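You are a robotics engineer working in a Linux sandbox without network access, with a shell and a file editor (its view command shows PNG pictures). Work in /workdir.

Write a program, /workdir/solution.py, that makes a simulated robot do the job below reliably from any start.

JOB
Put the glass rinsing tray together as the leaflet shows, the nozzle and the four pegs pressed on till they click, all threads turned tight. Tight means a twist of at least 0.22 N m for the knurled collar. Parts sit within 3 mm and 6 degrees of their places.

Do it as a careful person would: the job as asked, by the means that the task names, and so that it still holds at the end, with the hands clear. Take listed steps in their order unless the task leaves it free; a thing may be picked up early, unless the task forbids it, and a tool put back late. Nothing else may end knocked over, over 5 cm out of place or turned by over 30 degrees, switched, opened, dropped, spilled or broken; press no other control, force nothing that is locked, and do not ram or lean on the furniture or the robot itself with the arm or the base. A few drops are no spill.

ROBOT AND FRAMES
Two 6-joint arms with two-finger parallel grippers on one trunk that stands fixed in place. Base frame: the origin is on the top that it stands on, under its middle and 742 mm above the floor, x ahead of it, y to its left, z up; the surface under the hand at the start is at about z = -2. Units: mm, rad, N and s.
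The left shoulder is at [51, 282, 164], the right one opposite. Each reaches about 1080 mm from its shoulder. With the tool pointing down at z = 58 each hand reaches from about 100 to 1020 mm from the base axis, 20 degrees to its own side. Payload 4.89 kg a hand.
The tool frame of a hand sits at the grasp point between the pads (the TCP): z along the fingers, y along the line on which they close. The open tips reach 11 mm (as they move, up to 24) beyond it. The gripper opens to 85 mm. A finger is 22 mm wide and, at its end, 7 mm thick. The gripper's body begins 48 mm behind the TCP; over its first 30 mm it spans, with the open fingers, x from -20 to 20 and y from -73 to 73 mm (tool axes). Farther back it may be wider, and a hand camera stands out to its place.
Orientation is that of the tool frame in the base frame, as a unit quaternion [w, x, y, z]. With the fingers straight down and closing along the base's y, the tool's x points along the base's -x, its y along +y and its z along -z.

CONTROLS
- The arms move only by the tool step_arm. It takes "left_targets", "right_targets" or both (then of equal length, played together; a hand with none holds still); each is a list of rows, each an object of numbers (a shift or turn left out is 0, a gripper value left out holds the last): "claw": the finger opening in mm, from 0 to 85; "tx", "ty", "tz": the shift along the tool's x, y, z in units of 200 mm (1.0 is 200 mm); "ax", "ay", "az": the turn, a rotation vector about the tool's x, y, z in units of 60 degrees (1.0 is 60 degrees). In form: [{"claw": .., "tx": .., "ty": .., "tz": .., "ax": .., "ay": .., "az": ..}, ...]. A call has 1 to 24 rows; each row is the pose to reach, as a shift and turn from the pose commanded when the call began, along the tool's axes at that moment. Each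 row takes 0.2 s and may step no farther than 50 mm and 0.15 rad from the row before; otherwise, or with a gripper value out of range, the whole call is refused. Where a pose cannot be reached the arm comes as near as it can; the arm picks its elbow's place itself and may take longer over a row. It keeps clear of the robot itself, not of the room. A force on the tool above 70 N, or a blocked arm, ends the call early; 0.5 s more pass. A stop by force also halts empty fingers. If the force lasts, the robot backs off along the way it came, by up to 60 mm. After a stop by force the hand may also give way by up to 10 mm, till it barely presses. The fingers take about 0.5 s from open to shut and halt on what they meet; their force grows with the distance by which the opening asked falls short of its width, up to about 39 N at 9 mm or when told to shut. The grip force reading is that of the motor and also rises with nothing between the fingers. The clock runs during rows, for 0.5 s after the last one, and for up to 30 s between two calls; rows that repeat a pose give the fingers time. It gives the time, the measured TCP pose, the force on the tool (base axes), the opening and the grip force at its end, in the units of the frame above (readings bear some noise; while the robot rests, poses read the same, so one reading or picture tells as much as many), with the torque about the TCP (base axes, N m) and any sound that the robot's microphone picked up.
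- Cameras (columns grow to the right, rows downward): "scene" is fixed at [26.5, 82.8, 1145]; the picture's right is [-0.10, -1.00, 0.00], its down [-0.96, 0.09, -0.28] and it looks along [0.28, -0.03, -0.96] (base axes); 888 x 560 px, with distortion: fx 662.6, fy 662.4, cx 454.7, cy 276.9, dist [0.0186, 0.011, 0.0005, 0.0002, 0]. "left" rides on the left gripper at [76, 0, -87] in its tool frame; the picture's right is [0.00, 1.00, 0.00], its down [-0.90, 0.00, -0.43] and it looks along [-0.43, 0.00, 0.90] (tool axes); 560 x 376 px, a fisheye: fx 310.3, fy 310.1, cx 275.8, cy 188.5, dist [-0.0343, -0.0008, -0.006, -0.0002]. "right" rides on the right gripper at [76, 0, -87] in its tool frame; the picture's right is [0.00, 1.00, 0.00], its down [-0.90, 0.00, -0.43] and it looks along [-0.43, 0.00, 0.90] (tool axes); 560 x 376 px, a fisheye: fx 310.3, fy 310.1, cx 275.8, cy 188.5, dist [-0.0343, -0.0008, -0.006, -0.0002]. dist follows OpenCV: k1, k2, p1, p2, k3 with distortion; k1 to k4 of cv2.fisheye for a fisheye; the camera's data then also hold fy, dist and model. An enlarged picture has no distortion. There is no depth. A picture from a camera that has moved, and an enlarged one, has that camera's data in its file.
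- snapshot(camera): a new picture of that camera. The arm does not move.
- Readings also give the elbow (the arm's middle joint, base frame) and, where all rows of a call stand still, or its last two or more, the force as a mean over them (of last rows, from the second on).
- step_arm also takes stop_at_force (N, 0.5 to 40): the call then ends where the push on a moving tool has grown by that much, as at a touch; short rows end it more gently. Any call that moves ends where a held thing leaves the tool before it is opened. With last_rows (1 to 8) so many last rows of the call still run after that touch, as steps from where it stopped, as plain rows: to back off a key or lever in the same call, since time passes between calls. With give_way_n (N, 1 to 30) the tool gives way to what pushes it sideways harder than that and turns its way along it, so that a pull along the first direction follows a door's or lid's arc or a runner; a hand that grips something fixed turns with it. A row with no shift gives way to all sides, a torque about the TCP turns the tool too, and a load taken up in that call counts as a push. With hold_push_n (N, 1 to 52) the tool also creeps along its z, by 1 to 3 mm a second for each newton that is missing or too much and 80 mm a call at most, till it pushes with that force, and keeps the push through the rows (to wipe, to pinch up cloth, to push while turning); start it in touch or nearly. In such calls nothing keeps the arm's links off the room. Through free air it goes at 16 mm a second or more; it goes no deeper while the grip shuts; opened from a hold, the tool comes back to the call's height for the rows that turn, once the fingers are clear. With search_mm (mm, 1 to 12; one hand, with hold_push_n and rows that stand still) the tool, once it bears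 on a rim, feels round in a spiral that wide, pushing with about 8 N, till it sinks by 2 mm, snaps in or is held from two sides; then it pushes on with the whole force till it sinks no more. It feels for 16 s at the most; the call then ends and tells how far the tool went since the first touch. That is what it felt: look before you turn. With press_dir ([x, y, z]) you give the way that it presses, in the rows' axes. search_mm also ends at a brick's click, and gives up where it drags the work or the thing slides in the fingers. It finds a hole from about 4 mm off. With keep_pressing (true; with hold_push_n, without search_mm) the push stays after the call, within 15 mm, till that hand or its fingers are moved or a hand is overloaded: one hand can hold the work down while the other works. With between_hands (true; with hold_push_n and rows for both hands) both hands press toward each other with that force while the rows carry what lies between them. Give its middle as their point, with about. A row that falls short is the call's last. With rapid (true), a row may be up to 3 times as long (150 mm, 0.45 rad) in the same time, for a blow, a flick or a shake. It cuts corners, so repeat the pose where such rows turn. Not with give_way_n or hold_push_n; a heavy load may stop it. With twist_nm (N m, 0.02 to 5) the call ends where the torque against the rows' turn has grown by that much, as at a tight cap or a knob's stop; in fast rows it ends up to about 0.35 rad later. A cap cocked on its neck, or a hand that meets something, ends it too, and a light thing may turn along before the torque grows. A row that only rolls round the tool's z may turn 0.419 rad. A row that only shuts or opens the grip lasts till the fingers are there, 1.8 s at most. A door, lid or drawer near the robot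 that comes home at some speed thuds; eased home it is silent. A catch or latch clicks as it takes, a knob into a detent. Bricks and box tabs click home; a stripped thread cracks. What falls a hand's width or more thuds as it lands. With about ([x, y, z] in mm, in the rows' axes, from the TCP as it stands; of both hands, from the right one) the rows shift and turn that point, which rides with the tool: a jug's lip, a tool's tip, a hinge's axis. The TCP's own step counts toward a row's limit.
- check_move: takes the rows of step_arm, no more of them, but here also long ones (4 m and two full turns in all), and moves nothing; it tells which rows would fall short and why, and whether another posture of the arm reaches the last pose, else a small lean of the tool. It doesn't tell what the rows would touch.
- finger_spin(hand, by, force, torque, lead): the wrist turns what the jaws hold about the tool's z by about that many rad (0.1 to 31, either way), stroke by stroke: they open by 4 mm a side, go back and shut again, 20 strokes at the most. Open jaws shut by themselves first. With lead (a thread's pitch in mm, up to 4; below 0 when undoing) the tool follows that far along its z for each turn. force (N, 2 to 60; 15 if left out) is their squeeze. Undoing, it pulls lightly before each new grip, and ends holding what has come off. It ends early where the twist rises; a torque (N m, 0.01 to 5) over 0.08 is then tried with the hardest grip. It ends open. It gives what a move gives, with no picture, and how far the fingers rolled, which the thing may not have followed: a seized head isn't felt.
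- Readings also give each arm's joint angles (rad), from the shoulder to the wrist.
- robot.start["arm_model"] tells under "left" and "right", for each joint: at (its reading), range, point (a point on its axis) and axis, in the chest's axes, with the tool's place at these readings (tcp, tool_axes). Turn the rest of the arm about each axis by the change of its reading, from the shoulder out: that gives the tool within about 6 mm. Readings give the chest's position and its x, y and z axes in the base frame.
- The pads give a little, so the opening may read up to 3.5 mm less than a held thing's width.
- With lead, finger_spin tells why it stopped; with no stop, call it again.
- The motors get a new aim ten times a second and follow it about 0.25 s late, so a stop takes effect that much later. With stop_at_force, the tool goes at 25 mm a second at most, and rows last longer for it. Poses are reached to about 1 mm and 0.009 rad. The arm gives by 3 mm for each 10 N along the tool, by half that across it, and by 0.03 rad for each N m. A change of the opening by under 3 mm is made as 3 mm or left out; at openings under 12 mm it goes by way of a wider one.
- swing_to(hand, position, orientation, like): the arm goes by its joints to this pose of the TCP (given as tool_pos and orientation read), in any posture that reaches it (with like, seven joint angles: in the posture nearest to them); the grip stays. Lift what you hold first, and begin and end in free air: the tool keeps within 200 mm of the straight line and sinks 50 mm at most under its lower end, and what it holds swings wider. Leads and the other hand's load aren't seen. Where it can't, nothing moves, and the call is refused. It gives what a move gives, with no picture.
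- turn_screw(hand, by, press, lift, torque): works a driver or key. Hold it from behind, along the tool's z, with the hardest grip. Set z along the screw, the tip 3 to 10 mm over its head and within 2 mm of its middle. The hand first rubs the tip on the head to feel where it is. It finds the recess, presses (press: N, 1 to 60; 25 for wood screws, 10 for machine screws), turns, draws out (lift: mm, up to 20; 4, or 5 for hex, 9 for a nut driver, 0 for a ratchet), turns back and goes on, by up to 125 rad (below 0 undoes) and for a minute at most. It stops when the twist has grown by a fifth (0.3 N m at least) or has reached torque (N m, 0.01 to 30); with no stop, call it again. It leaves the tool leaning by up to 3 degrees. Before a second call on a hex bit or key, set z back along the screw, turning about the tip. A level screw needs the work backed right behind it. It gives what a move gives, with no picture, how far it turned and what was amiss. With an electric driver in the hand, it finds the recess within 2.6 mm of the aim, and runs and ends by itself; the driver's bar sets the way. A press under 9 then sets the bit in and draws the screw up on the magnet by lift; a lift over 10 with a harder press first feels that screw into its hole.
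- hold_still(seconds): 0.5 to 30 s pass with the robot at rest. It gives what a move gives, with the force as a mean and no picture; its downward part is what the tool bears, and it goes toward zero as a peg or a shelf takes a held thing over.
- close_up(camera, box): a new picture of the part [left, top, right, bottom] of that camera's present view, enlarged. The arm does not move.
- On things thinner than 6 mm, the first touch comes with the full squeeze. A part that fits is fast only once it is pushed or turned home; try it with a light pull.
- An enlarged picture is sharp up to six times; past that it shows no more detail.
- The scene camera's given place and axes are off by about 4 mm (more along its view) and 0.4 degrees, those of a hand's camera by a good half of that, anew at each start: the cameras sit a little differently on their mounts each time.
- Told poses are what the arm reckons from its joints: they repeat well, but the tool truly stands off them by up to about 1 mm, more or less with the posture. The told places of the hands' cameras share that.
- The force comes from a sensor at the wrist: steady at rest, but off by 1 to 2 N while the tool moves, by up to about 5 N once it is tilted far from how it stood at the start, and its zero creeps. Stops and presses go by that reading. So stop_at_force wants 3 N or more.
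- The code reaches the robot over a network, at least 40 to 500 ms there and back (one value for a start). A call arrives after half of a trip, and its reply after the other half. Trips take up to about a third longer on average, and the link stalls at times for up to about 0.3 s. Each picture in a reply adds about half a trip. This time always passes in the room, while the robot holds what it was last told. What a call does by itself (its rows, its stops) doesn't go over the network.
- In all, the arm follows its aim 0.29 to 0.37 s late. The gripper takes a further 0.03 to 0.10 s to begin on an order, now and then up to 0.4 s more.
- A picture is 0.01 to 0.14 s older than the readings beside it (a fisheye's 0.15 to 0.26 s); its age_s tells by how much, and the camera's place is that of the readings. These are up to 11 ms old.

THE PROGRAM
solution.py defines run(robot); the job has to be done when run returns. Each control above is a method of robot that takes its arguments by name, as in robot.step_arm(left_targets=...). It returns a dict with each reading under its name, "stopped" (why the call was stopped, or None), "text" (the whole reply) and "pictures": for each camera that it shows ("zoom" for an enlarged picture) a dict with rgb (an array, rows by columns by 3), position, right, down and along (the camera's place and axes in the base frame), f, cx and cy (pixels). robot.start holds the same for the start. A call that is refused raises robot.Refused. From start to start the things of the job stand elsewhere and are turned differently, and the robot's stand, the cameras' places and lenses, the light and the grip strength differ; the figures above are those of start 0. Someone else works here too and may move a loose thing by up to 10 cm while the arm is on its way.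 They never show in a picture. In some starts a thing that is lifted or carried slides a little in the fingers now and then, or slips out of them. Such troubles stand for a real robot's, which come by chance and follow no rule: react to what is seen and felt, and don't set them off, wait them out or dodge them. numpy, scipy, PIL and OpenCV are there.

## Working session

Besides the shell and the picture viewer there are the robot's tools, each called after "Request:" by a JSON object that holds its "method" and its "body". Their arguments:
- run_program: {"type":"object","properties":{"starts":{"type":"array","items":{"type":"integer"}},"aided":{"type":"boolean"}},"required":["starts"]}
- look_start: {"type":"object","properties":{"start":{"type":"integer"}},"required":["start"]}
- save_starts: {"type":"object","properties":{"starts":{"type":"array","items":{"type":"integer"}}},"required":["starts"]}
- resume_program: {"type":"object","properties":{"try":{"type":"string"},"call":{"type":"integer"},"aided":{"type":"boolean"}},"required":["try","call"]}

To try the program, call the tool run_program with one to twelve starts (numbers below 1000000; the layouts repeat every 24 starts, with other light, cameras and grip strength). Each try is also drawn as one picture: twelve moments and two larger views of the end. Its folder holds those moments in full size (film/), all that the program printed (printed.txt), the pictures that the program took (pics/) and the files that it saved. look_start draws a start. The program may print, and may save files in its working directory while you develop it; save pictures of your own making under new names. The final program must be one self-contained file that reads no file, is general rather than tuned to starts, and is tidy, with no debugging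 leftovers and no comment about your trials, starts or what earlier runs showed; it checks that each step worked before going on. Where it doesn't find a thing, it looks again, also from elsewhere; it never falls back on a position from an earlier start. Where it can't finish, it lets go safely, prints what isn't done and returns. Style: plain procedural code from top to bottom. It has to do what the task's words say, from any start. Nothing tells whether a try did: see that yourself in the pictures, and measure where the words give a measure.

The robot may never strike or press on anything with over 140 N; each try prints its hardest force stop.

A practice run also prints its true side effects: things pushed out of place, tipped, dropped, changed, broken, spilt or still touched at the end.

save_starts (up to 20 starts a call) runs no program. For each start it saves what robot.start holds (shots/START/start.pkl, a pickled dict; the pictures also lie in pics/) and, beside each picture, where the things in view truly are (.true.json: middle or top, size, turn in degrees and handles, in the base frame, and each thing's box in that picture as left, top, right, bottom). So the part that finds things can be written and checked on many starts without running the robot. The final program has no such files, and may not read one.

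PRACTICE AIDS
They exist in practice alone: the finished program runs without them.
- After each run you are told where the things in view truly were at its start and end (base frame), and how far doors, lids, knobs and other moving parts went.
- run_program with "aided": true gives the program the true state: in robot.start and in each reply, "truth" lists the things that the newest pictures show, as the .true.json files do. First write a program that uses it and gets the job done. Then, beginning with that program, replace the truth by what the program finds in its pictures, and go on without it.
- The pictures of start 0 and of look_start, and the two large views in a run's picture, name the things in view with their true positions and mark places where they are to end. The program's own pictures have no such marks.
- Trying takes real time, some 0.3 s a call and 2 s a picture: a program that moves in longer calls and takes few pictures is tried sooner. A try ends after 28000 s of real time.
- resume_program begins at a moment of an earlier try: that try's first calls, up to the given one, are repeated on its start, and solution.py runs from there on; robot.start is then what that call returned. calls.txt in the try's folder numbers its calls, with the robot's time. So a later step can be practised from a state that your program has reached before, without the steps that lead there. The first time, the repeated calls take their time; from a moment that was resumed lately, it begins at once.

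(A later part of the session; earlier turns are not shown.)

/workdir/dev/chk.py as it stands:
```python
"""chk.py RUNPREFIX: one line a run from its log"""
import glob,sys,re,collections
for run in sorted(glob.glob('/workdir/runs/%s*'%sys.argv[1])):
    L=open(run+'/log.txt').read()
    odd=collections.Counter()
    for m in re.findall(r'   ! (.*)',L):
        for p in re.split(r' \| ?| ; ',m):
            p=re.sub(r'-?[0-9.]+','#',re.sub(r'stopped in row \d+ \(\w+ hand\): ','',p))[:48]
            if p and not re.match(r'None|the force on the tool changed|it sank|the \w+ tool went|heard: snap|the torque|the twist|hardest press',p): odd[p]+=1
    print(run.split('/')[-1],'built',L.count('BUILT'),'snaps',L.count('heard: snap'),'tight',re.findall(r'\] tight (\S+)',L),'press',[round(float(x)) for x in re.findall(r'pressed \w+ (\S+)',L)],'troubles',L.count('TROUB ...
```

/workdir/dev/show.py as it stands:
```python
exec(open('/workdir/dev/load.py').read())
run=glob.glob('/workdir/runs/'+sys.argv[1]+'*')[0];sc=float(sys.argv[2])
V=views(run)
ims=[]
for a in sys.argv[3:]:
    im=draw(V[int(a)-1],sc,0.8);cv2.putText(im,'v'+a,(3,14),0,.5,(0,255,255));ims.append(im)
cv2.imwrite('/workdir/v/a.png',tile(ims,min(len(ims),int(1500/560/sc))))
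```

Request:
{"method": "run_program", "body": {"starts": [134,135,136,137,138,139,140,141,142,143,144,145]}}

```text
start 134: the program ran to its end; ended at 1409 s after 772 calls; force stops 0; side effects: none; picture: runs/029_start134/film.png
truly, at the start (base frame, mm): rinser pan middle [290.0, -98.0, 27.0], turned -87.0 degrees; drain strainer middle [454.0, -33.0, 10.0], turned 90.0 degrees; valve stem middle [401.0, -425.0, 42.0], turned -111.0 degrees; red seal middle [462.0, -163.0, 4.0], turned 84.0 degrees; black rinser star middle [190.0, -504.0, 6.0], turned -169.0 degrees; drip grid middle [230.0, 159.0, 22.0], turned -65.0 degrees; drip grid middle [295.0, 335.0, 22.0], turned -72.0 degrees; knurled collar middle [283.0, -321.0, 12.0], turned -109.0 degrees; spray nozzle middle [449.0, -94.0, 10.0], turned -42.0 degrees; blue glass peg middle [512.0, -390.0, 9.0], turned -137.0 degrees; blue glass peg middle [361.0, -308.0, 9.0], turned -161.0 degrees; blue glass peg middle [380.0, -543.0, 9.0], turned -104.0 degrees; blue glass peg middle [432.0, -255.0, 9.0], turned -121.0 degrees; leaflet middle [604.0, -67.0, 132.0], turned -84.0 degrees; stem holder middle [401.0, -425.0, 10.0], turned -111.0 degrees
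truly, at the end (base frame, mm): rinser pan middle [290.0, -98.0, 27.0], turned -87.0 degrees; drain strainer middle [289.0, -83.0, 22.0], turned 63.0 degrees; valve stem middle [295.0, -194.0, 48.0], turned -72.0 degrees; red seal middle [295.0, -194.0, 37.0], turned 85.0 degrees; black rinser star middle [295.0, -194.0, 65.0], turned -148.0 degrees; drip grid middle [284.0, 9.0, 34.0], turned -86.0 degrees; drip grid middle [289.0, -83.0, 34.0], turned -87.0 degrees; knurled collar middle [295.0, -194.0, 35.0], turned -109.0 degrees; spray nozzle middle [295.0, -194.0, 83.0], turned -51.0 degrees; blue glass peg middle [236.0, 7.0, 75.0], turned -73.0 degrees; blue glass peg middle [331.0, 13.0, 75.0], turned -131.0 degrees; blue glass peg middle [336.0, -80.0, 75.0], turned -117.0 degrees; blue glass peg middle [241.0, -86.0, 75.0], turned -72.0 degrees
At the grid: the grid has slipped
The tray is put together.

start 135: the program ran to its end; ended at 1535 s after 686 calls; force stops 0; side effects: none; picture: runs/029_start135/film.png
truly, at the start (base frame, mm): rinser pan middle [192.0, 141.0, 21.0], turned 0.0 degrees; drain strainer middle [149.0, 327.0, 4.0], turned 41.0 degrees; valve stem middle [330.0, -285.0, 36.0], turned -126.0 degrees; red seal middle [449.0, -423.0, -2.0], turned 78.0 degrees; black rinser star middle [139.0, -149.0, 0.0], turned 4.0 degrees; drip grid middle [293.0, 285.0, 16.0], turned -92.0 degrees; drip grid middle [321.0, 472.0, 16.0], turned 8.0 degrees; knurled collar middle [203.0, -347.0, 6.0], turned -152.0 degrees; spray nozzle middle [419.0, 387.0, 4.0], turned -44.0 degrees; blue glass peg middle [483.0, -311.0, 3.0], turned -8.0 degrees; blue glass peg middle [178.0, -244.0, 3.0], turned -86.0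 degrees; blue glass peg middle [256.0, -84.0, 3.0], turned -99.0 degrees; blue glass peg middle [405.0, 72.0, 3.0], turned 112.0 degrees; leaflet middle [561.0, 83.0, 126.0], turned -92.0 degrees; stem holder middle [330.0, -285.0, 4.0], turned -126.0 degrees
truly, at the end (base frame, mm): rinser pan middle [192.0, 140.0, 21.0], turned 0.0 degrees; drain strainer middle [177.0, 140.0, 16.0], turned -4.0 degrees; valve stem middle [288.0, 139.0, 41.0], turned -61.0 degrees; red seal middle [288.0, 139.0, 32.0], turned 159.0 degrees; black rinser star middle [288.0, 139.0, 59.0], turned -1.0 degrees; drip grid middle [290.0, 284.0, 16.0], turned -93.0 degrees; drip grid middle [321.0, 472.0, 16.0], turned 8.0 degrees; knurled collar middle [288.0, 139.0, 29.0], turned -50.0 degrees; spray nozzle middle [372.0, 272.0, 2.0], turned 89.0 degrees; blue glass peg middle [483.0, -311.0, 3.0], turned -8.0 degrees; blue glass peg middle [178.0, -244.0, 3.0], turned -86.0 degrees; blue glass peg middle [256.0, -84.0, 3.0], turned -99.0 degrees; blue glass peg middle [405.0, 72.0, 3.0], turned 112.0 degrees
At the collar: the collar has slipped
At the collar: the collar is no longer where it was
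At the collar: the collar has slipped
At the nozzle: the arm stopped on its way: stopped in row 8 (left hand): the held thing left the tool; the commanded pose is now the measured one
At the nozzle: no hand can bring the nozzle
At the nozzle: no hand can bring the nozzle
At the nozzle: no hand can bring the nozzle
At the nozzle: no hand can bring the nozzle
At the nozzle: no hand can bring the nozzle
At the nozzle: no hand can bring the nozzle
At the nozzle: no hand can bring the nozzle
Not done: nozzle, grid, grid, peg, peg, peg, peg

start 136: the program ran to its end; ended at 1327 s after 717 calls; force stops 0; side effects: none; picture: runs/029_start136/film.png
truly, at the start (base frame, mm): rinser pan middle [253.0, 62.0, 23.0], turned -171.0 degrees; drain strainer middle [460.0, 389.0, 6.0], turned 131.0 degrees; valve stem middle [320.0, -301.0, 38.0], turned -111.0 degrees; red seal middle [438.0, -83.0, 0.0], turned -102.0 degrees; black rinser star middle [357.0, -155.0, 3.0], turned 178.0 degrees; drip grid middle [375.0, 278.0, 19.0], turned 177.0 degrees; drip grid middle [332.0, 459.0, 19.0], turned 51.0 degrees; knurled collar middle [91.0, -211.0, 8.0], turned -117.0 degrees; spray nozzle middle [134.0, 186.0, 6.0], turned -122.0 degrees; blue glass peg middle [358.0, -67.0, 6.0], turned 93.0 degrees; blue glass peg middle [554.0, -339.0, 6.0], turned 167.0 degrees; blue glass peg middle [316.0, -399.0, 6.0], turned -103.0 degrees; blue glass peg middle [418.0, -242.0, 6.0], turned -69.0 degrees; leaflet middle [576.0, 114.0, 128.0], turned -89.0 degrees; stem holder middle [320.0, -301.0, 7.0], turned -111.0 degrees
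truly, at the end (base frame, mm): rinser pan middle [252.0, 62.0, 23.0], turned -171.0 degrees; drain strainer middle [267.0, 65.0, 18.0], turned 86.0 degrees; valve stem middle [157.0, 47.0, 44.0], turned -53.0 degrees; red seal middle [157.0, 48.0, 34.0], turned -72.0 degrees; black rinser star middle [157.0, 47.0, 61.0], turned -173.0 degrees; drip grid middle [359.0, 79.0, 31.0], turned -171.0 degrees; drip grid middle [267.0, 65.0, 31.0], turned 9.0 degrees; knurled collar middle [157.0, 47.0, 32.0], turned -83.0 degrees; spray nozzle middle [157.0, 47.0, 80.0], turned -122.0 degrees; blue glass peg middle [351.0, 127.0, 71.0], turned 174.0 degrees; blue glass peg middle [367.0, 32.0, 71.0], turned -128.0 degrees; blue glass peg middle [274.0, 17.0, 71.0], turned -156.0 degrees; blue glass peg middle [259.0, 112.0, 71.0], turned -170.0 degrees
At the strainer: the strainer has slipped
At the peg: the arm stopped on its way: stopped in row 17 (right hand): the held thing left the tool; the commanded pose is now the measured one
The tray is put together.

start 137: the program ran to its end; ended at 1325 s after 707 calls; force stops 0; side effects: none; picture: runs/029_start137/film.png
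truly, at the start (base frame, mm): rinser pan middle [220.0, -33.0, 20.0], turned -79.0 degrees; drain strainer middle [370.0, 2.0, 3.0], turned -59.0 degrees; valve stem middle [248.0, -431.0, 35.0], turned -87.0 degrees; red seal middle [427.0, -147.0, -3.0], turned 124.0 degrees; black rinser star middle [347.0, -307.0, 0.0], turned 8.0 degrees; drip grid middle [266.0, 225.0, 16.0], turned -90.0 degrees; drip grid middle [272.0, 382.0, 16.0], turned -45.0 degrees; knurled collar middle [60.0, -164.0, 5.0], turned 79.0 degrees; spray nozzle middle [368.0, 265.0, 3.0], turned 22.0 degrees; blue glass peg middle [384.0, -407.0, 3.0], turned -31.0 degrees; blue glass peg middle [379.0, -551.0, 3.0], turned 16.0 degrees; blue glass peg middle [499.0, -341.0, 3.0], turned 121.0 degrees; blue glass peg middle [256.0, -282.0, 3.0], turned 14.0 degrees; leaflet middle [562.0, -33.0, 125.0], turned -88.0 degrees
truly, at the end (base frame, mm): rinser pan middle [219.0, -33.0, 20.0], turned -79.0 degrees; drain strainer middle [216.0, -18.0, 15.0], turned -63.0 degrees; red seal middle [237.0, -127.0, 31.0], turned 100.0 degrees; black rinser star middle [237.0, -127.0, 59.0], turned 41.0 degrees; drip grid middle [199.0, 73.0, 28.0], turned -79.0 degrees; drip grid middle [217.0, -19.0, 28.0], turned -79.0 degrees; knurled collar middle [237.0, -127.0, 29.0], turned 87.0 degrees; spray nozzle middle [237.0, -127.0, 77.0], turned -46.0 degrees; blue glass peg middle [245.0, 82.0, 68.0], turned -108.0 degrees; blue glass peg middle [151.0, 64.0, 68.0], turned -81.0 degrees; blue glass peg middle [169.0, -27.0, 68.0], turned -83.0 degrees; blue glass peg middle [263.0, -10.0, 68.0], turned -109.0 degrees
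The tray is put together.

start 138: the program ran to its end; ended at 1623 s after 752 calls; force stops 0; side effects: none; picture: runs/029_start138/film.png
truly, at the start (base frame, mm): rinser pan middle [258.0, 149.0, 23.0], turned 78.0 degrees; drain strainer middle [426.0, 281.0, 6.0], turned 124.0 degrees; valve stem middle [397.0, -227.0, 38.0], turned -112.0 degrees; red seal middle [581.0, -106.0, 0.0], turned -148.0 degrees; black rinser star middle [176.0, -153.0, 2.0], turned -175.0 degrees; drip grid middle [493.0, 522.0, 18.0], turned -174.0 degrees; drip grid middle [270.0, 582.0, 18.0], turned 80.0 degrees; knurled collar middle [450.0, -26.0, 8.0], turned -180.0 degrees; spray nozzle middle [362.0, 394.0, 6.0], turned 74.0 degrees; blue glass peg middle [498.0, -271.0, 5.0], turned 176.0 degrees; blue glass peg middle [349.0, -143.0, 5.0], turned 167.0 degrees; blue glass peg middle [428.0, -145.0, 5.0], turned -105.0 degrees; blue glass peg middle [233.0, -254.0, 5.0], turned -104.0 degrees; leaflet middle [585.0, 188.0, 128.0], turned -85.0 degrees; stem holder middle [397.0, -227.0, 6.0], turned -112.0 degrees
truly, at the end (base frame, mm): rinser pan middle [257.0, 149.0, 23.0], turned 79.0 degrees; drain strainer middle [255.0, 134.0, 18.0], turned 98.0 degrees; valve stem middle [276.0, 244.0, 44.0], turned -75.0 degrees; black rinser star middle [276.0, 244.0, 61.0], turned -163.0 degrees; drip grid middle [235.0, 43.0, 30.0], turned 79.0 degrees; drip grid middle [254.0, 135.0, 30.0], turned 79.0 degrees; knurled collar middle [276.0, 243.0, 31.0], turned 137.0 degrees; spray nozzle middle [276.0, 244.0, 79.0], turned 37.0 degrees; blue glass peg middle [302.0, 125.0, 71.0], turned -116.0 degrees; blue glass peg middle [282.0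, 34.0, 71.0], turned -121.0 degrees; blue glass peg middle [189.0, 53.0, 71.0], turned 34.0 degrees; blue glass peg middle [207.0, 144.0, 71.0], turned -103.0 degrees
At the seal: the seal has slipped
The tray is put together.

start 139: the program ran to its end; ended at 1679 s after 807 calls; force stops 0; side effects: none; picture: runs/029_start139/film.png
truly, at the start (base frame, mm): rinser pan middle [276.0, -39.0, 25.0], turned -95.0 degrees; drain strainer middle [429.0, -12.0, 8.0], turned -168.0 degrees; valve stem middle [423.0, -486.0, 40.0], turned -91.0 degrees; red seal middle [449.0, -377.0, 2.0], turned 160.0 degrees; black rinser star middle [197.0, -279.0, 5.0], turned -95.0 degrees; drip grid middle [187.0, 227.0, 21.0], turned -102.0 degrees; drip grid middle [386.0, 306.0, 21.0], turned -30.0 degrees; knurled collar middle [420.0, -226.0, 10.0], turned 105.0 degrees; spray nozzle middle [524.0, 283.0, 8.0], turned 57.0 degrees; blue glass peg middle [217.0, -450.0, 8.0], turned 46.0 degrees; blue glass peg middle [437.0, -110.0, 8.0], turned -29.0 degrees; blue glass peg middle [250.0, -582.0, 8.0], turned -81.0 degrees; blue glass peg middle [367.0, -330.0, 8.0], turned -144.0 degrees; leaflet middle [642.0, -97.0, 130.0], turned -94.0 degrees; stem holder middle [423.0, -486.0, 9.0], turned -91.0 degrees
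truly, at the end (base frame, mm): rinser pan middle [275.0, -39.0, 25.0], turned -95.0 degrees; drain strainer middle [276.0, -24.0, 20.0], turned 172.0 degrees; valve stem middle [266.0, -134.0, 46.0], turned -37.0 degrees; red seal middle [266.0, -135.0, 36.0], turned -165.0 degrees; black rinser star middle [266.0, -134.0, 64.0], turned -93.0 degrees; drip grid middle [276.0, -25.0, 33.0], turned -95.0 degrees; drip grid middle [285.0, 69.0, 33.0], turned -96.0 degrees; knurled collar middle [266.0, -134.0, 34.0], turned 93.0 degrees; spray nozzle middle [266.0, -134.0, 82.0], turned 15.0 degrees; blue glass peg middle [332.0, 65.0, 73.0], turned 85.0 degrees; blue glass peg middle [229.0, -19.0, 73.0], turned 114.0 degrees; blue glass peg middle [322.0, -29.0, 74.0], turned -112.0 degrees; blue glass peg middle [237.0, 73.0, 73.0], turned 144.0 degrees
At the star: the arm stopped on its way: stopped in row 9 (right hand): the held thing left the tool; the commanded pose is now the measured one
At the grid: the grid has slipped
At the peg: the peg has slipped
The tray is put together.

start 140: the program ran to its end; ended at 1431 s after 735 calls; force stops 0; side effects: none; picture: runs/029_start140/film.png
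truly, at the start (base frame, mm): rinser pan middle [168.0, -65.0, 20.0], turned -87.0 degrees; drain strainer middle [309.0, 32.0, 3.0], turned -171.0 degrees; valve stem middle [361.0, -323.0, 35.0], turned -85.0 degrees; red seal middle [285.0, -295.0, -3.0], turned 95.0 degrees; black rinser star middle [470.0, -228.0, -1.0], turned -84.0 degrees; drip grid middle [81.0, 191.0, 15.0], turned 68.0 degrees; drip grid middle [312.0, 461.0, 15.0], turned 99.0 degrees; knurled collar middle [484.0, -402.0, 5.0], turned -65.0 degrees; spray nozzle middle [202.0, 204.0, 3.0], turned 12.0 degrees; blue glass peg middle [340.0, -76.0, 2.0], turned 22.0 degrees; blue glass peg middle [210.0, -486.0, 2.0], turned -162.0 degrees; blue glass peg middle [112.0, -308.0, 2.0], turned 178.0 degrees; blue glass peg middle [248.0, -368.0, 2.0], turned 160.0 degrees; leaflet middle [508.0, 88.0, 125.0], turned -84.0 degrees; stem holder middle [361.0, -323.0, 3.0], turned -85.0 degrees
truly, at the end (base frame, mm): rinser pan middle [167.0, -65.0, 20.0], turned -88.0 degrees; drain strainer middle [166.0, -51.0, 15.0], turned 177.0 degrees; valve stem middle [170.0, -162.0, 41.0], turned -43.0 degrees; red seal middle [170.0, -162.0, 31.0], turned 126.0 degrees; black rinser star middle [170.0, -162.0, 58.0], turned -27.0 degrees; drip grid middle [167.0, -51.0, 27.0], turned -88.0 degrees; drip grid middle [163.0, 43.0, 27.0], turned 92.0 degrees; knurled collar middle [171.0, -161.0, 28.0], turned -15.0 degrees; spray nozzle middle [170.0, -162.0, 76.0], turned 13.0 degrees; blue glass peg middle [115.0, 41.0, 68.0], turned -87.0 degrees; blue glass peg middle [118.0, -52.0, 68.0], turned -74.0 degrees; blue glass peg middle [214.0, -49.0, 68.0], turned -73.0 degrees; blue glass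 peg middle [211.0, 44.0, 68.0], turned -103.0 degrees
The tray is put together.

start 141: the program ran to its end; ended at 1291 s after 734 calls; force stops 0; side effects: none; picture: runs/029_start141/film.png
truly, at the start (base frame, mm): rinser pan middle [257.0, 42.0, 21.0], turned -86.0 degrees; drain strainer middle [343.0, 435.0, 4.0], turned 96.0 degrees; valve stem middle [390.0, -333.0, 36.0], turned -106.0 degrees; red seal middle [304.0, -202.0, -2.0], turned 86.0 degrees; black rinser star middle [166.0, -245.0, 1.0], turned 55.0 degrees; drip grid middle [345.0, 320.0, 17.0], turned -85.0 degrees; drip grid middle [199.0, 353.0, 17.0], turned -178.0 degrees; knurled collar middle [512.0, -227.0, 6.0], turned 62.0 degrees; spray nozzle middle [456.0, 243.0, 4.0], turned -128.0 degrees; blue glass peg middle [331.0, -429.0, 4.0], turned -128.0 degrees; blue glass peg middle [190.0, -360.0, 4.0], turned 137.0 degrees; blue glass peg middle [425.0, -34.0, 4.0], turned -7.0 degrees; blue glass peg middle [450.0, -128.0, 4.0], turned 116.0 degrees; leaflet middle [608.0, 61.0, 126.0], turned -89.0 degrees; stem holder middle [390.0, -333.0, 5.0], turned -106.0 degrees
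truly, at the end (base frame, mm): rinser pan middle [256.0, 41.0, 21.0], turned -86.0 degrees; drain strainer middle [255.0, 56.0, 16.0], turned 25.0 degrees; valve stem middle [263.0, -55.0, 42.0], turned -57.0 degrees; red seal middle [263.0, -55.0, 32.0], turned 78.0 degrees; black rinser star middle [263.0, -55.0, 59.0], turned 37.0 degrees; drip grid middle [248.0, 149.0, 29.0], turned -85.0 degrees; drip grid middle [255.0, 56.0, 29.0], turned -86.0 degrees; knurled collar middle [263.0, -55.0, 30.0], turned 108.0 degrees; spray nozzle middle [263.0, -55.0, 78.0], turned -172.0 degrees; blue glass peg middle [207.0, 52.0, 69.0], turned 154.0 degrees; blue glass peg middle [302.0, 59.0, 69.0], turned -130.0 degrees; blue glass peg middle [200.0, 145.0, 69.0], turned -103.0 degrees; blue glass peg middle [296.0, 152.0, 69.0], turned -146.0 degrees
The tray is put together.

start 142: the program ran to its end; ended at 1322 s after 734 calls; force stops 0; side effects: none; picture: runs/029_start142/film.png
truly, at the start (base frame, mm): rinser pan middle [258.0, 8.0, 24.0], turned -65.0 degrees; drain strainer middle [389.0, 289.0, 7.0], turned 79.0 degrees; valve stem middle [341.0, -351.0, 39.0], turned -126.0 degrees; red seal middle [547.0, -241.0, 1.0], turned 25.0 degrees; black rinser star middle [319.0, -236.0, 4.0], turned -88.0 degrees; drip grid middle [226.0, 275.0, 20.0], turned -67.0 degrees; drip grid middle [460.0, 436.0, 20.0], turned 12.0 degrees; knurled collar middle [204.0, -404.0, 9.0], turned 90.0 degrees; spray nozzle middle [441.0, 190.0, 7.0], turned 161.0 degrees; blue glass peg middle [233.0, -212.0, 7.0], turned 166.0 degrees; blue glass peg middle [412.0, -450.0, 7.0], turned 113.0 degrees; blue glass peg middle [446.0,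 -240.0, 7.0], turned -61.0 degrees; blue glass peg middle [563.0, -319.0, 7.0], turned 77.0 degrees; leaflet middle [604.0, 30.0, 129.0], turned -86.0 degrees; stem holder middle [341.0, -351.0, 8.0], turned -126.0 degrees
truly, at the end (base frame, mm): rinser pan middle [256.0, 6.0, 24.0], turned -65.0 degrees; drain strainer middle [250.0, 19.0, 19.0], turned 29.0 degrees; valve stem middle [296.0, -81.0, 45.0], turned -80.0 degrees; red seal middle [296.0, -81.0, 35.0], turned 50.0 degrees; black rinser star middle [296.0, -81.0, 63.0], turned -66.0 degrees; drip grid middle [249.0, 19.0, 32.0], turned -66.0 degrees; drip grid middle [210.0, 104.0, 32.0], turned -66.0 degrees; knurled collar middle [296.0, -81.0, 33.0], turned 125.0 degrees; spray nozzle middle [296.0, -81.0, 81.0], turned 126.0 degrees; blue glass peg middle [206.0, -1.0, 73.0], turned -83.0 degrees; blue glass peg middle [167.0, 83.0, 73.0], turned -81.0 degrees; blue glass peg middle [254.0, 124.0, 72.0], turned -109.0 degrees; blue glass peg middle [292.0, 40.0, 73.0], turned -125.0 degrees
The tray is put together.

start 143: the program ran to its end; ended at 1492 s after 808 calls; force stops 0; side effects: none; picture: runs/029_start143/film.png
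truly, at the start (base frame, mm): rinser pan middle [272.0, -93.0, 22.0], turned -88.0 degrees; drain strainer middle [147.0, -39.0, 5.0], turned 157.0 degrees; valve stem middle [357.0, -487.0, 37.0], turned -71.0 degrees; red seal middle [432.0, -198.0, -1.0], turned -165.0 degrees; black rinser star middle [350.0, -357.0, 1.0], turned -158.0 degrees; drip grid middle [309.0, 146.0, 17.0], turned -89.0 degrees; drip grid middle [324.0, 306.0, 17.0], turned -80.0 degrees; knurled collar middle [525.0, -503.0, 7.0], turned 42.0 degrees; spray nozzle middle [166.0, 119.0, 5.0], turned 44.0 degrees; blue glass peg middle [390.0, -50.0, 4.0], turned 105.0 degrees; blue glass peg middle [446.0, -542.0, 4.0], turned -154.0 degrees; blue glass peg middle [132.0, -549.0, 4.0], turned 157.0 degrees; blue glass peg middle [584.0, -382.0, 4.0], turned 35.0 degrees; leaflet middle [587.0, -108.0, 127.0], turned -93.0 degrees; stem holder middle [357.0, -487.0, 5.0], turned -71.0 degrees
truly, at the end (base frame, mm): rinser pan middle [271.0, -93.0, 22.0], turned -89.0 degrees; drain strainer middle [270.0, -78.0, 17.0], turned -112.0 degrees; red seal middle [272.0, -189.0, 33.0], turned -160.0 degrees; black rinser star middle [272.0, -189.0, 60.0], turned -147.0 degrees; drip grid middle [269.0, 15.0, 29.0], turned -89.0 degrees; drip grid middle [270.0, -78.0, 29.0], turned -89.0 degrees; knurled collar middle [273.0, -189.0, 30.0], turned 85.0 degrees; spray nozzle middle [272.0, -189.0, 78.0], turned -10.0 degrees; blue glass peg middle [316.0, 16.0, 70.0], turned -58.0 degrees; blue glass peg middle [221.0, 14.0, 70.0], turned -101.0 degrees; blue glass peg middle [318.0, -77.0, 70.0], turned -105.0 degrees; blue glass peg middle [222.0, -79.0, 70.0], turned -73.0 degrees
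At the peg: the peg does not go home
The tray is put together.

start 144: the program ran to its end; ended at 1255 s after 709 calls; force stops 0; side effects: none; picture: runs/029_start144/film.png
truly, at the start (base frame, mm): rinser pan middle [234.0, 74.0, 22.0], turned 100.0 degrees; drain strainer middle [445.0, 154.0, 5.0], turned 168.0 degrees; valve stem middle [383.0, -284.0, 37.0], turned -113.0 degrees; red seal middle [390.0, 9.0, -1.0], turned 113.0 degrees; black rinser star middle [166.0, -185.0, 1.0], turned 112.0 degrees; drip grid middle [320.0, 331.0, 17.0], turned 89.0 degrees; drip grid middle [414.0, 491.0, 17.0], turned -66.0 degrees; knurled collar middle [270.0, -372.0, 7.0], turned 179.0 degrees; spray nozzle middle [187.0, 385.0, 5.0], turned 19.0 degrees; blue glass peg middle [564.0, -325.0, 4.0], turned 17.0 degrees; blue glass peg middle [459.0, -256.0, 4.0], turned 21.0 degrees; blue glass peg middle [517.0, -381.0, 4.0], turned -176.0 degrees; blue glass peg middle [396.0, -171.0, 4.0], turned 53.0 degrees; leaflet middle [594.0, 160.0, 127.0], turned -80.0 degrees; stem holder middle [383.0, -284.0, 5.0], turned -113.0 degrees
truly, at the end (base frame, mm): rinser pan middle [233.0, 74.0, 22.0], turned 100.0 degrees; drain strainer middle [236.0, 59.0, 17.0], turned 179.0 degrees; valve stem middle [216.0, 169.0, 43.0], turned -96.0 degrees; red seal middle [216.0, 169.0, 33.0], turned 114.0 degrees; black rinser star middle [215.0, 169.0, 60.0], turned 100.0 degrees; drip grid middle [236.0, 60.0, 29.0], turned 100.0 degrees; drip grid middle [252.0, -32.0, 29.0], turned -80.0 degrees; knurled collar middle [216.0, 169.0, 30.0], turned -176.0 degrees; spray nozzle middle [215.0, 169.0, 78.0], turned 1.0 degrees; blue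 glass peg middle [283.0, 68.0, 70.0], turned -95.0 degrees; blue glass peg middle [205.0, -40.0, 70.0], turned -79.0 degrees; blue glass peg middle [189.0, 50.0, 70.0], turned 41.0 degrees; blue glass peg middle [300.0, -23.0, 70.0], turned 116.0 degrees
At the star: the star has slipped
The tray is put together.

start 145: the program ran to its end; ended at 1214 s after 700 calls; force stops 0; side effects: none; picture: runs/029_start145/film.png
truly, at the start (base frame, mm): rinser pan middle [235.0, -132.0, 25.0], turned 165.0 degrees; drain strainer middle [438.0, 319.0, 8.0], turned -90.0 degrees; valve stem middle [353.0, -511.0, 40.0], turned -74.0 degrees; red seal middle [457.0, -491.0, 2.0], turned 134.0 degrees; black rinser star middle [300.0, -346.0, 5.0], turned -140.0 degrees; drip grid middle [245.0, 202.0, 21.0], turned -87.0 degrees; drip grid middle [262.0, 401.0, 21.0], turned 167.0 degrees; knurled collar middle [521.0, -538.0, 10.0], turned 134.0 degrees; spray nozzle middle [417.0, 243.0, 8.0], turned 85.0 degrees; blue glass peg middle [152.0, -319.0, 8.0], turned 16.0 degrees; blue glass peg middle [486.0, -317.0, 8.0], turned 168.0 degrees; blue glass peg middle [420.0, -311.0, 8.0], turned 160.0 degrees; blue glass peg middle [573.0, -450.0, 8.0], turned 172.0 degrees; stem holder middle [353.0, -511.0, 9.0], turned -74.0 degrees; leaflet middle [580.0, 8.0, 130.0], turned -88.0 degrees
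truly, at the end (base frame, mm): rinser pan middle [233.0, -133.0, 25.0], turned 165.0 degrees; drain strainer middle [248.0, -137.0, 20.0], turned -149.0 degrees; valve stem middle [140.0, -109.0, 46.0], turned 14.0 degrees; red seal middle [140.0, -109.0, 36.0], turned -151.0 degrees; black rinser star middle [140.0, -109.0, 63.0], turned -133.0 degrees; drip grid middle [337.0, -161.0, 33.0], turned 165.0 degrees; drip grid middle [247.0, -136.0, 33.0], turned 165.0 degrees; knurled collar middle [140.0, -108.0, 34.0], turned -167.0 degrees; spray nozzle middle [140.0, -108.0, 82.0], turned 33.0 degrees; blue glass peg middle [235.0, -183.0, 73.0], turned -16.0 degrees; blue glass peg middle [260.0, -91.0, 73.0], turned -1.0 degrees; blue glass peg middle [350.0, -114.0, 73.0], turned 15.0 degrees; blue glass peg middle [325.0, -207.0, 73.0], turned -133.0 degrees
The tray is put together.
```

```bash
cd /workdir; python3 dev/chk.py 029; grep -v "   \.\|   !\|plan nozzle inf\|=====" runs/029_start135/log.txt | cut -c1-200 | sed -n '/TROUBLE collar/,$p' | head -70
```

```text
029_start134 built 12 snaps 5 tight ['0.39'] press [26, 29, 23, 24, 27, 23] troubles 1 drops 0 {'the held thing left the tool; the commanded pose': 1}
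029_start135 built 5 snaps 0 tight ['0.42'] press [26] troubles 11 drops 0 {'the held thing left the tool; the commanded pose': 3}
029_start136 built 12 snaps 5 tight ['0.42'] press [25, 24, 26, 26, 23, 23] troubles 2 drops 0 {'the held thing left the tool; the commanded pose': 2}
029_start137 built 12 snaps 5 tight ['0.37'] press [26, 25, 24, 23, 26, 24] troubles 0 drops 0 {}
029_start138 built 12 snaps 5 tight ['0.42'] press [25, 24, 25, 25, 28, 23] troubles 1 drops 0 {}
029_start139 built 12 snaps 5 tight ['0.35'] press [26, 26, 24, 60, 27, 25] troubles 3 drops 0 {'the held thing left the tool; the commanded pose': 2}
029_start140 built 12 snaps 5 tight ['0.38'] press [27, 23, 23, 24, 25, 24] troubles 0 drops 0 {}
029_start141 built 12 snaps 5 tight ['0.34'] press [25, 25, 26, 26, 24, 23] troubles 0 drops 0 {'the held thing left the tool; the commanded pose': 1}
029_start142 built 12 snaps 5 tight ['0.39'] press [25, 27, 22, 26, 29, 25] troubles 0 drops 0 {}
029_start143 built 12 snaps 5 tight ['0.37'] press [22, 23, 56, 25, 25, 26, 26] troubles 1 drops 0 {'the held thing left the tool; the commanded pose': 1}
029_start144 built 12 snaps 5 tight ['0.36'] press [25, 24, 25, 24, 26, 25] troubles 1 drops 0 {}
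029_start145 built 12 snaps 5 tight ['0.34'] press [23, 23, 23, 25, 22, 25] troubles 0 drops 0 {}
[246 v58 408s] TROUBLE collar the collar has slipped
[263 v62 442s] examined collar [271.69, -411.02, 5.75] 3 [((180, False), np.float64(0.73)), ((0, False), np.float64(0.33)), ((90, False), np.float64(0.26))]
[263 v62 442s] found collar [268.31, -409.32, 18.25] ax[-0.0, 0.0, -1.0] yaw-12.4 0.73 False
[263 v62 444s] plan collar inf
[263 v62 445s] plan collar 9.51 right [-0.6, -0.25, 0.9, 0.65, 1.57, 0.0] [10.46, 2.8, 1.17] ax[-0.791, -0.212, 0.574] yaw-165.0 42 60.0
[267 v63 456s] confirm pan [192.69, 140.44, -6.38] ax[0.0, 0.0, 1.0] yaw0.1 0.86 moved [0.27, -0.36, 0.46]
[270 v64 460s] confirm collar [268.07, -409.75, 18.25] ax[-0.0, 0.0, -1.0] yaw-12.5 0.8 moved [-0.24, -0.43, 0.0]
[274 v65 465s] confirm collar [266.03, -407.89, 18.25] ax[-0.0, 0.0, -1.0] yaw-12.5 0.01 moved [-2.05, 1.85, 0.0]
[274 v65 465s] TROUBLE collar the collar is no longer where it was
[275 v65 468s] plan collar inf
[275 v65 470s] plan collar 9.85 right [-0.6, -0.25, 0.9, 0.65, 1.57, 0.0] [10.83, -0.0, 1.17] ax[-0.819, 0.0, 0.574] yaw180.0 42 60.0
[280 v66 478s] confirm pan [192.03, 140.53, -6.7] ax[0.0, 0.0, 1.0] yaw0.2 0.84 moved [-0.66, 0.09, -0.33]
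[283 v67 481s] confirm collar [268.07, -409.75, 18.25] ax[-0.0, 0.0, -1.0] yaw-12.5 0.0 moved [0.0, 0.0, 0.0]
[298 v71 511s] examined collar [241.57, -315.63, 5.75] 3 [((180, False), np.float64(0.71)), ((0, False), np.float64(0.38)), ((90, False), np.float64(0.16))]
[298 v71 511s] found collar [242.86, -316.26, 18.25] ax[-0.0, 0.0, -1.0] yaw-30.2 0.71 False
[298 v71 512s] plan collar inf
[298 v71 514s] plan collar 10.49 left [0.0, -0.25, 0.9, 0.65, 1.57, 0.0] [-0.0, -10.83, 1.17] ax[0.0, 0.819, 0.574] yaw90.0 42 60.0
[304 v72 529s] confirm pan [192.46, 140.66, -6.74] ax[0.0, 0.0, 1.0] yaw-0.2 0.83 moved [0.43, 0.13, -0.04]
[307 v73 533s] confirm collar [246.15, -317.23, 18.25] ax[-0.0, 0.0, -1.0] yaw-30.0 0.52 moved [3.29, -0.96, 0.0]
[311 v74 538s] confirm collar [242.39, -316.04, 18.25] ax[-0.0, 0.0, -1.0] yaw-22.8 0.72 moved [-3.76, 1.19, -0.0]
[315 v74 543s] TROUBLE collar the collar has slipped
[335 v78 588s] examined collar [247.27, -315.26, 5.75] 3 [((180, False), np.float64(0.71)), ((0, False), np.float64(0.36)), ((90, False), np.float64(0.27))]
[335 v78 588s] found collar [243.16, -315.17, 18.25] ax[-0.0, -0.0, -1.0] yaw11.9 0.71 False
[335 v78 590s] plan collar inf
[335 v78 592s] plan collar 11.14 right [-0.6, -0.25, 0.9, 0.65, 1.57, 0.0] [7.65, -7.65, 1.17] ax[-0.579, 0.579, 0.574] yaw135.0 42 60.0
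[339 v79 605s] confirm pan [192.12, 140.57, -7.06] ax[0.0, 0.0, 1.0] yaw0.5 0.86 moved [-0.34, -0.09, -0.31]
[342 v80 608s] confirm collar [243.03, -315.97, 18.25] ax[-0.0, -0.0, -1.0] yaw12.4 0.79 moved [-0.14, -0.8, 0.0]
[347 v81 615s] confirm collar [243.84, -314.74, 18.25] ax[-0.0, -0.0, -1.0] yaw12.0 0.77 moved [0.81, 1.23, 0.0]
[377 v85 686s] examined collar [396.32, -117.81, 14.25] 3 [((90, False), np.float64(0.55)), ((0, False), np.float64(0.41)), ((180, False), np.float64(0.27))]
[377 v85 686s] found collar [383.0, -109.87, 14.25] ax[0.503, -0.864, 0.0] yaw-59.8 0.55 False
[377 v85 686s] plan collar 5.62 right [0.0, -0.25, 0.9, 0.65, 1.57, 0.0] [-5.01, 0.0, 32.05] ax[0.559, -0.0, -0.829] yaw180.0 42 60.0
[377 v85 689s] plan collar 4.67 left [-0.6, -0.25, 0.9, 0.65, 1.57, 0.0] [-6.97, 0.0, 31.13] ax[0.669, -0.0, -0.743] yaw180.0 42 60.0
[382 v86 707s] confirm pan [192.35, 140.65, -6.71] ax[0.0, 0.0, 1.0] yaw-0.2 0.84 moved [0.23, 0.08, 0.35]
[385 v87 710s] confirm collar [382.34, -110.04, 14.25] ax[0.491, -0.871, 0.0] yaw-60.6 0.62 moved [-0.66, -0.17, 0.0]
[389 v88 714s] confirm collar [382.53, -110.76, 14.25] ax[0.493, -0.87, 0.0] yaw-60.5 0.74 moved [0.18, -0.72, 0.0]
[420 v92 782s] examined collar [391.28, -200.28, 5.75] 3 [((0, False), np.float64(0.86)), ((180, False), np.float64(0.25)), ((90, False), np.float64(0.15))]
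[420 v92 782s] found collar [391.42, -200.14, -6.75] ax[0.0, 0.0, 1.0] yaw0.0 0.86 False
[420 v92 782s] plan collar 3.93 right [-0.6, -0.25, 0.9, 0.65, 1.57, 0.0] [0.0, 0.0, 29.37] ax[0.0, 0.0, -1.0] yaw-150.0 42 60.0
[424 v93 791s] confirm pan [192.7, 140.43, -6.41] ax[0.0, 0.0, 1.0] yaw0.1 0.87 moved [0.35, -0.22, 0.3]
[427 v94 794s] confirm collar [391.64, -200.43, -6.75] ax[0.0, 0.0, 1.0] yaw0.0 0.74 moved [0.22, -0.29, 0.0]
[431 v95 799s] confirm collar [391.58, -200.23, -6.75] ax[0.0, 0.0, 1.0] yaw0.0 0.78 moved [-0.06, 0.2, 0.0]
[438 v96 812s] confirm pan [192.57, 140.19, -7.15] ax[0.0, 0.0, 1.0] yaw0.2 0.87 moved [-0.13, -0.24, -0.74]
[440 v97 815s] held collar [289.57, 140.61, 103.85] ax[-0.002, -0.005, 1.0] yaw29.9 0.83
[443 v97 827s] lowered collar [95.59, 0.12, 29.6]
[449 v98 835s] confirm pan [192.58, 140.35, -7.26] ax[0.0, 0.0, 1.0] yaw0.3 0.82 moved [0.01, 0.15, -0.11]
[511 v98 1064s] tight 0.42
[514 v98 1071s] BUILT collar [288.58, 140.8, 15.74] ax[0.0, 0.0, 1.0] yaw0.3
[514 v98 1071s] plan star 3.41 right [-0.6, -0.25, 0.9, 0.65, 1.57, 0.0] [0.0, 0.0, 32.43] ax[0.0, 0.0, -1.0] yaw-135.0 24 42.0
[518 v99 1075s] confirm pan [192.7, 139.72, -6.71] ax[0.0, 0.0, 1.0] yaw-0.2 0.89 moved [0.13, -0.63, 0.55]
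[521 v100 1078s] confirm star [139.69, -149.63, -6.75] ax[0.0, 0.0, 1.0] yaw4.1 0.9 moved [0.36, -0.93, 0.0]
[525 v101 1084s] confirm star [139.43, -148.95, -6.75] ax[0.0, 0.0, 1.0] yaw4.3 0.75 moved [-0.26, 0.68, 0.0]
[532 v102 1098s] confirm pan [192.52, 139.54, -6.99] ax[0.0, 0.0, 1.0] yaw-0.2 0.77 moved [-0.19, -0.17, -0.28]
[534 v103 1101s] held star [290.1, 138.33, 104.75] ax[-0.001, -0.009, 1.0] yaw-0.2 0.82
[537 v103 1110s] lowered star [95.52, 0.18, 58.04]
[543 v104 1118s] confirm pan [192.56, 140.05, -6.9] ax[0.0, 0.0, 1.0] yaw-0.1 0.93 moved [0.05, 0.51, 0.09]
[545 v105 1120s] confirm star [288.51, 139.92, 51.6] ax[0.0, 0.0, 1.0] yaw-0.2 0.72 moved [-0.05, 0.1, 0.0]
[545 v105 1120s] BUILT star [288.56, 139.83, 51.6] ax[0.0, 0.0, 1.0] yaw-0.1
[545 v105 1120s] plan nozzle 3.45 left [-0.6, -0.25, 0.9, 0.65, 1.57, 0.0] [0.0, 0.0, 26.89] ax[0.0, 0.0, -1.0] yaw15.0 18 36.0
[551 v106 1128s] confirm pan [192.4, 139.8, -6.56] ax[0.0, 0.0, 1.0] yaw-0.5 0.85 moved [-0.16, -0.25, 0.34]
[554 v107 1132s] confirm nozzle [419.5, 386.65, -6.75] ax[0.0, 0.0, 1.0] yaw174.3 0.92 moved [0.08, -0.38, 0.0]
[558 v108 1135s] confirm nozzle [419.37, 387.02, -6.75] ax[0.0, 0.0, 1.0] yaw174.3 0.84 moved [-0.14, 0.37, 0.0]
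[563 v108 1143s] TROUBLE nozzle the arm stopped on its way: stopped in row 8 (left hand): the held thing left the tool; the commanded pose is now the measured one
[579 v112 1207s] examined nozzle [373.89, 272.07, 2.25] 3 [((90, False), np.float64(0.64)), ((0, False), np.float64(0.46)), ((180, False), np.float64(0.37)), ((90, True), np.float64(0.31))]
[579 v112 1207s] found nozzle [361.61, 272.28, 2.25] ax[0.999, -0.033, 0.0] yaw-1.9 0.64 False
[579 v112 1211s] TROUBLE nozzle no hand can bring the nozzle
[598 v116 1307s] examined nozzle [377.61, 266.4, 17.23] 3 [((90, False), np.float64(0.8)), ((0, False), np.float64(0.53)), ((0, True), np.float64(0.41)), ((30, True), np.float64(0.36))]
[598 v116 1307s] found nozzle [361.63, 272.44, 2.25] ax[1.0, -0.024, 0.0] yaw-1.4 0.8 False
[598 v116 1312s] TROUBLE nozzle no hand can bring the nozzle
[618 v120 1406s] examined nozzle [373.68, 264.4, 29.05] 3 [((90, False), np.float64(0.7)), ((0, True), np.float64(0.44)), ((0, False), np.float64(0.41)), ((90, True), np.float64(0.39))]
[618 v120 1406s] found nozzle [361.49, 272.27, 2.25] ax[1.0, -0.019, 0.0] yaw-1.1 0.7 False
```

```bash
cd /workdir; OMP_NUM_THREADS=1 python3 dev/show.py 029_start135 0.85 109 110 111 112 114 115; grep -n -B6 -A8 "held thing left" runs/029_start141/log.txt runs/029_start143/log.txt | cut -c1-230 | cut -d/ -f3-; sed -n '/\[311 v74/,/\[315 v74.*TROUBLE/p' runs/029_start135/log.txt | cut -c1-230
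```

```text
log.txt-136-[184 v52 332s]    . step_arm left 3  [295.7, -190.1, 240.4] F [0.6, 0.6, 0.3] T [-0.07, 0.08, 0.01] w 44.5 0.1
log.txt-137-[185 v52 333s]    . step_arm left 5  [303.6, -202.9, 74.4] F [0.6, 0.1, 0.2] T [-0.01, 0.09, 0.01] w 44.5 0.0
log.txt-138-[187 v53 335s] confirm seal [303.81, -202.11, -6.22] ax[0.0, 0.0, 1.0] yaw54.2 0.65 moved [0.29, 0.13, 0.0]
log.txt-139-[188 v53 335s]    . step_arm left 1  [303.4, -202.7, 64.0] F [0.5, 0.4, 0.3] T [-0.05, 0.08, 0.01] w 44.5 0.1
log.txt-140-[189 v53 337s]    . step_arm left 9 {'stop_at_force': 8} [303.7, -202.2, 20.2] F [0.5, 0.6, 0.2] T [-0.08, 0.06, 0.0] w 44.5 0.0
log.txt-141-[190 v53 338s]    . step_arm left 3  [303.8, -202.2, 20.3] F [0.3, 0.8, 0.2] T [-0.1, 0.05, 0.01] w 23.2 4.9
log.txt:142:[190 v53 338s]    ! stopped in row 3 (left hand): the held thing left the tool; the commanded pose is now the measured one | 
log.txt-143-[191 v53 340s]    . step_arm left 5  [303.6, -202.0, 70.6] F [0.3, 0.2, -0.4] T [-0.02, 0.04, -0.01] w 23.2 4.3
log.txt-144-[192 v53 343s]    . step_arm left 8  [263.9, -54.0, 129.8] F [0.0, 0.1, 0.2] T [0.01, 0.0, -0.02] w 23.2 4.6
log.txt-145-[194 v54 345s] confirm pan [256.0, 41.91, -5.97] ax[0.0, 0.0, 1.0] yaw-85.6 0.86 moved [-0.24, -0.02, -0.12]
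log.txt-146-[195 v54 346s]    . step_arm left 1  [262.7, -54.1, 118.3] F [0.7, 0.4, 0.3] T [-0.06, 0.11, 0.0] w 23.2 4.1
log.txt-147-[196 v54 351s]    . step_arm left 20 {'stop_at_force': 5} [264.1, -53.6, 78.4] F [0.4, 0.3, 2.4] T [-0.04, 0.06, 0.0] w 24.8 10.6
log.txt-148-[197 v54 354s]    . step_arm left 15 {'stop_at_force': 5} [263.6, -54.2, 72.7] F [0.3, 0.6, -0.3] T [0.0, 0.02, 0.01] w 24.8 10.1
log.txt-149-[197 v54 354s]    ! stopped in row 5 (left hand): the force on the tool changed by as much as was asked; the commanded pose now lies on the row's line, as far along as the tool got | 
log.txt-150-[197 v54 354s] lowered seal [96.19, 0.16, 52.15]
--
log.txt-140-[188 v52 308s]    . step_arm right 3  [417.9, -203.5, 241.9] F [-0.4, 0.1, -1.0] T [-0.02, -0.04, -0.02] w 44.3 0.0
log.txt-141-[189 v52 309s]    . step_arm right 5  [432.1, -197.5, 75.2] F [0.0, 0.5, -0.4] T [-0.07, 0.03, 0.01] w 44.3 0.0
log.txt-142-[191 v53 310s] confirm seal [432.43, -198.39, -5.44] ax[0.0, 0.0, 1.0] yaw175.6 0.64 moved [0.68, -0.1, 0.0]
log.txt-143-[192 v53 311s]    . step_arm right 1  [432.5, -198.6, 64.8] F [-1.2, 0.1, -0.4] T [0.0, -0.16, -0.03] w 44.3 0.0
log.txt-144-[193 v53 312s]    . step_arm right 9 {'stop_at_force': 8} [432.9, -197.9, 20.5] F [-0.8, 0.5, -0.6] T [-0.08, -0.08, -0.02] w 44.3 0.0
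log.txt-145-[194 v53 314s]    . step_arm right 3  [432.8, -197.9, 20.6] F [-0.8, 0.2, -0.5] T [-0.03, -0.08, -0.02] w 23.9 5.1
log.txt:146:[194 v53 314s]    ! stopped in row 3 (right hand): the held thing left the tool; the commanded pose is now the measured one | 
log.txt-147-[195 v53 315s]    . step_arm right 5  [432.4, -198.1, 71.1] F [-0.8, 0.1, -0.6] T [-0.02, -0.1, -0.03] w 23.5 5.6
log.txt-148-[196 v53 318s]    . step_arm right 8  [276.2, -188.8, 129.8] F [-0.4, 0.3, -0.9] T [-0.07, -0.05, -0.02] w 23.5 5.4
log.txt-149-[198 v54 320s] confirm pan [272.16, -92.88, -5.46] ax[0.0, 0.0, 1.0] yaw-88.1 0.82 moved [-0.03, -0.2, 0.36]
log.txt-150-[199 v54 321s]    . step_arm right 1  [275.1, -188.5, 118.4] F [-0.4, 0.6, -0.1] T [-0.1, -0.03, 0.0] w 23.5 5.6
log.txt-151-[200 v54 326s]    . step_arm right 20 {'stop_at_force': 5} [276.7, -188.4, 78.6] F [-1.3, 0.0, 2.5] T [-0.02, -0.12, -0.01] w 25.6 11.7
log.txt-152-[201 v54 328s]    . step_arm right 15 {'stop_at_force': 5} [276.3, -188.8, 73.8] F [-0.6, -0.1, -1.2] T [0.04, -0.08, -0.02] w 25.6 12.4
log.txt-153-[201 v54 328s]    ! stopped in row 4 (right hand): the force on the tool changed by as much as was asked; the commanded pose now lies on the row's line, as far along as the tool got | 
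log.txt-154-[201 v54 328s] lowered seal [96.19, 0.47, 53.22]
[311 v74 538s] confirm collar [242.39, -316.04, 18.25] ax[-0.0, 0.0, -1.0] yaw-22.8 0.72 moved [-3.76, 1.19, -0.0]
[312 v74 538s]    . step_arm left 2  [261.4, -272.3, 42.0] F [-1.2, -1.9, 0.4] T [0.18, -0.11, 0.05] w 60.0 0.1
[313 v74 540s]    . step_arm left 9 {'stop_at_force': 8} [246.9, -306.1, 17.0] F [-1.1, -2.1, -0.2] T [0.12, -0.06, 0.04] w 60.0 0.0
[314 v74 541s]    . step_arm left 3  [247.0, -306.1, 17.2] F [-0.6, -2.1, 0.5] T [0.09, -0.04, 0.08] w 41.6 43.1
[315 v74 543s]    . step_arm left 5  [246.6, -305.8, 61.3] F [-1.2, -1.9, -1.0] T [0.0, -0.05, 0.04] w 30.0 0.2
[315 v74 543s]    ! stopped in row 5 (left hand): the held thing left the tool; the commanded pose is now the measured one | 
[315 v74 543s] TROUBLE collar the collar has slipped
```

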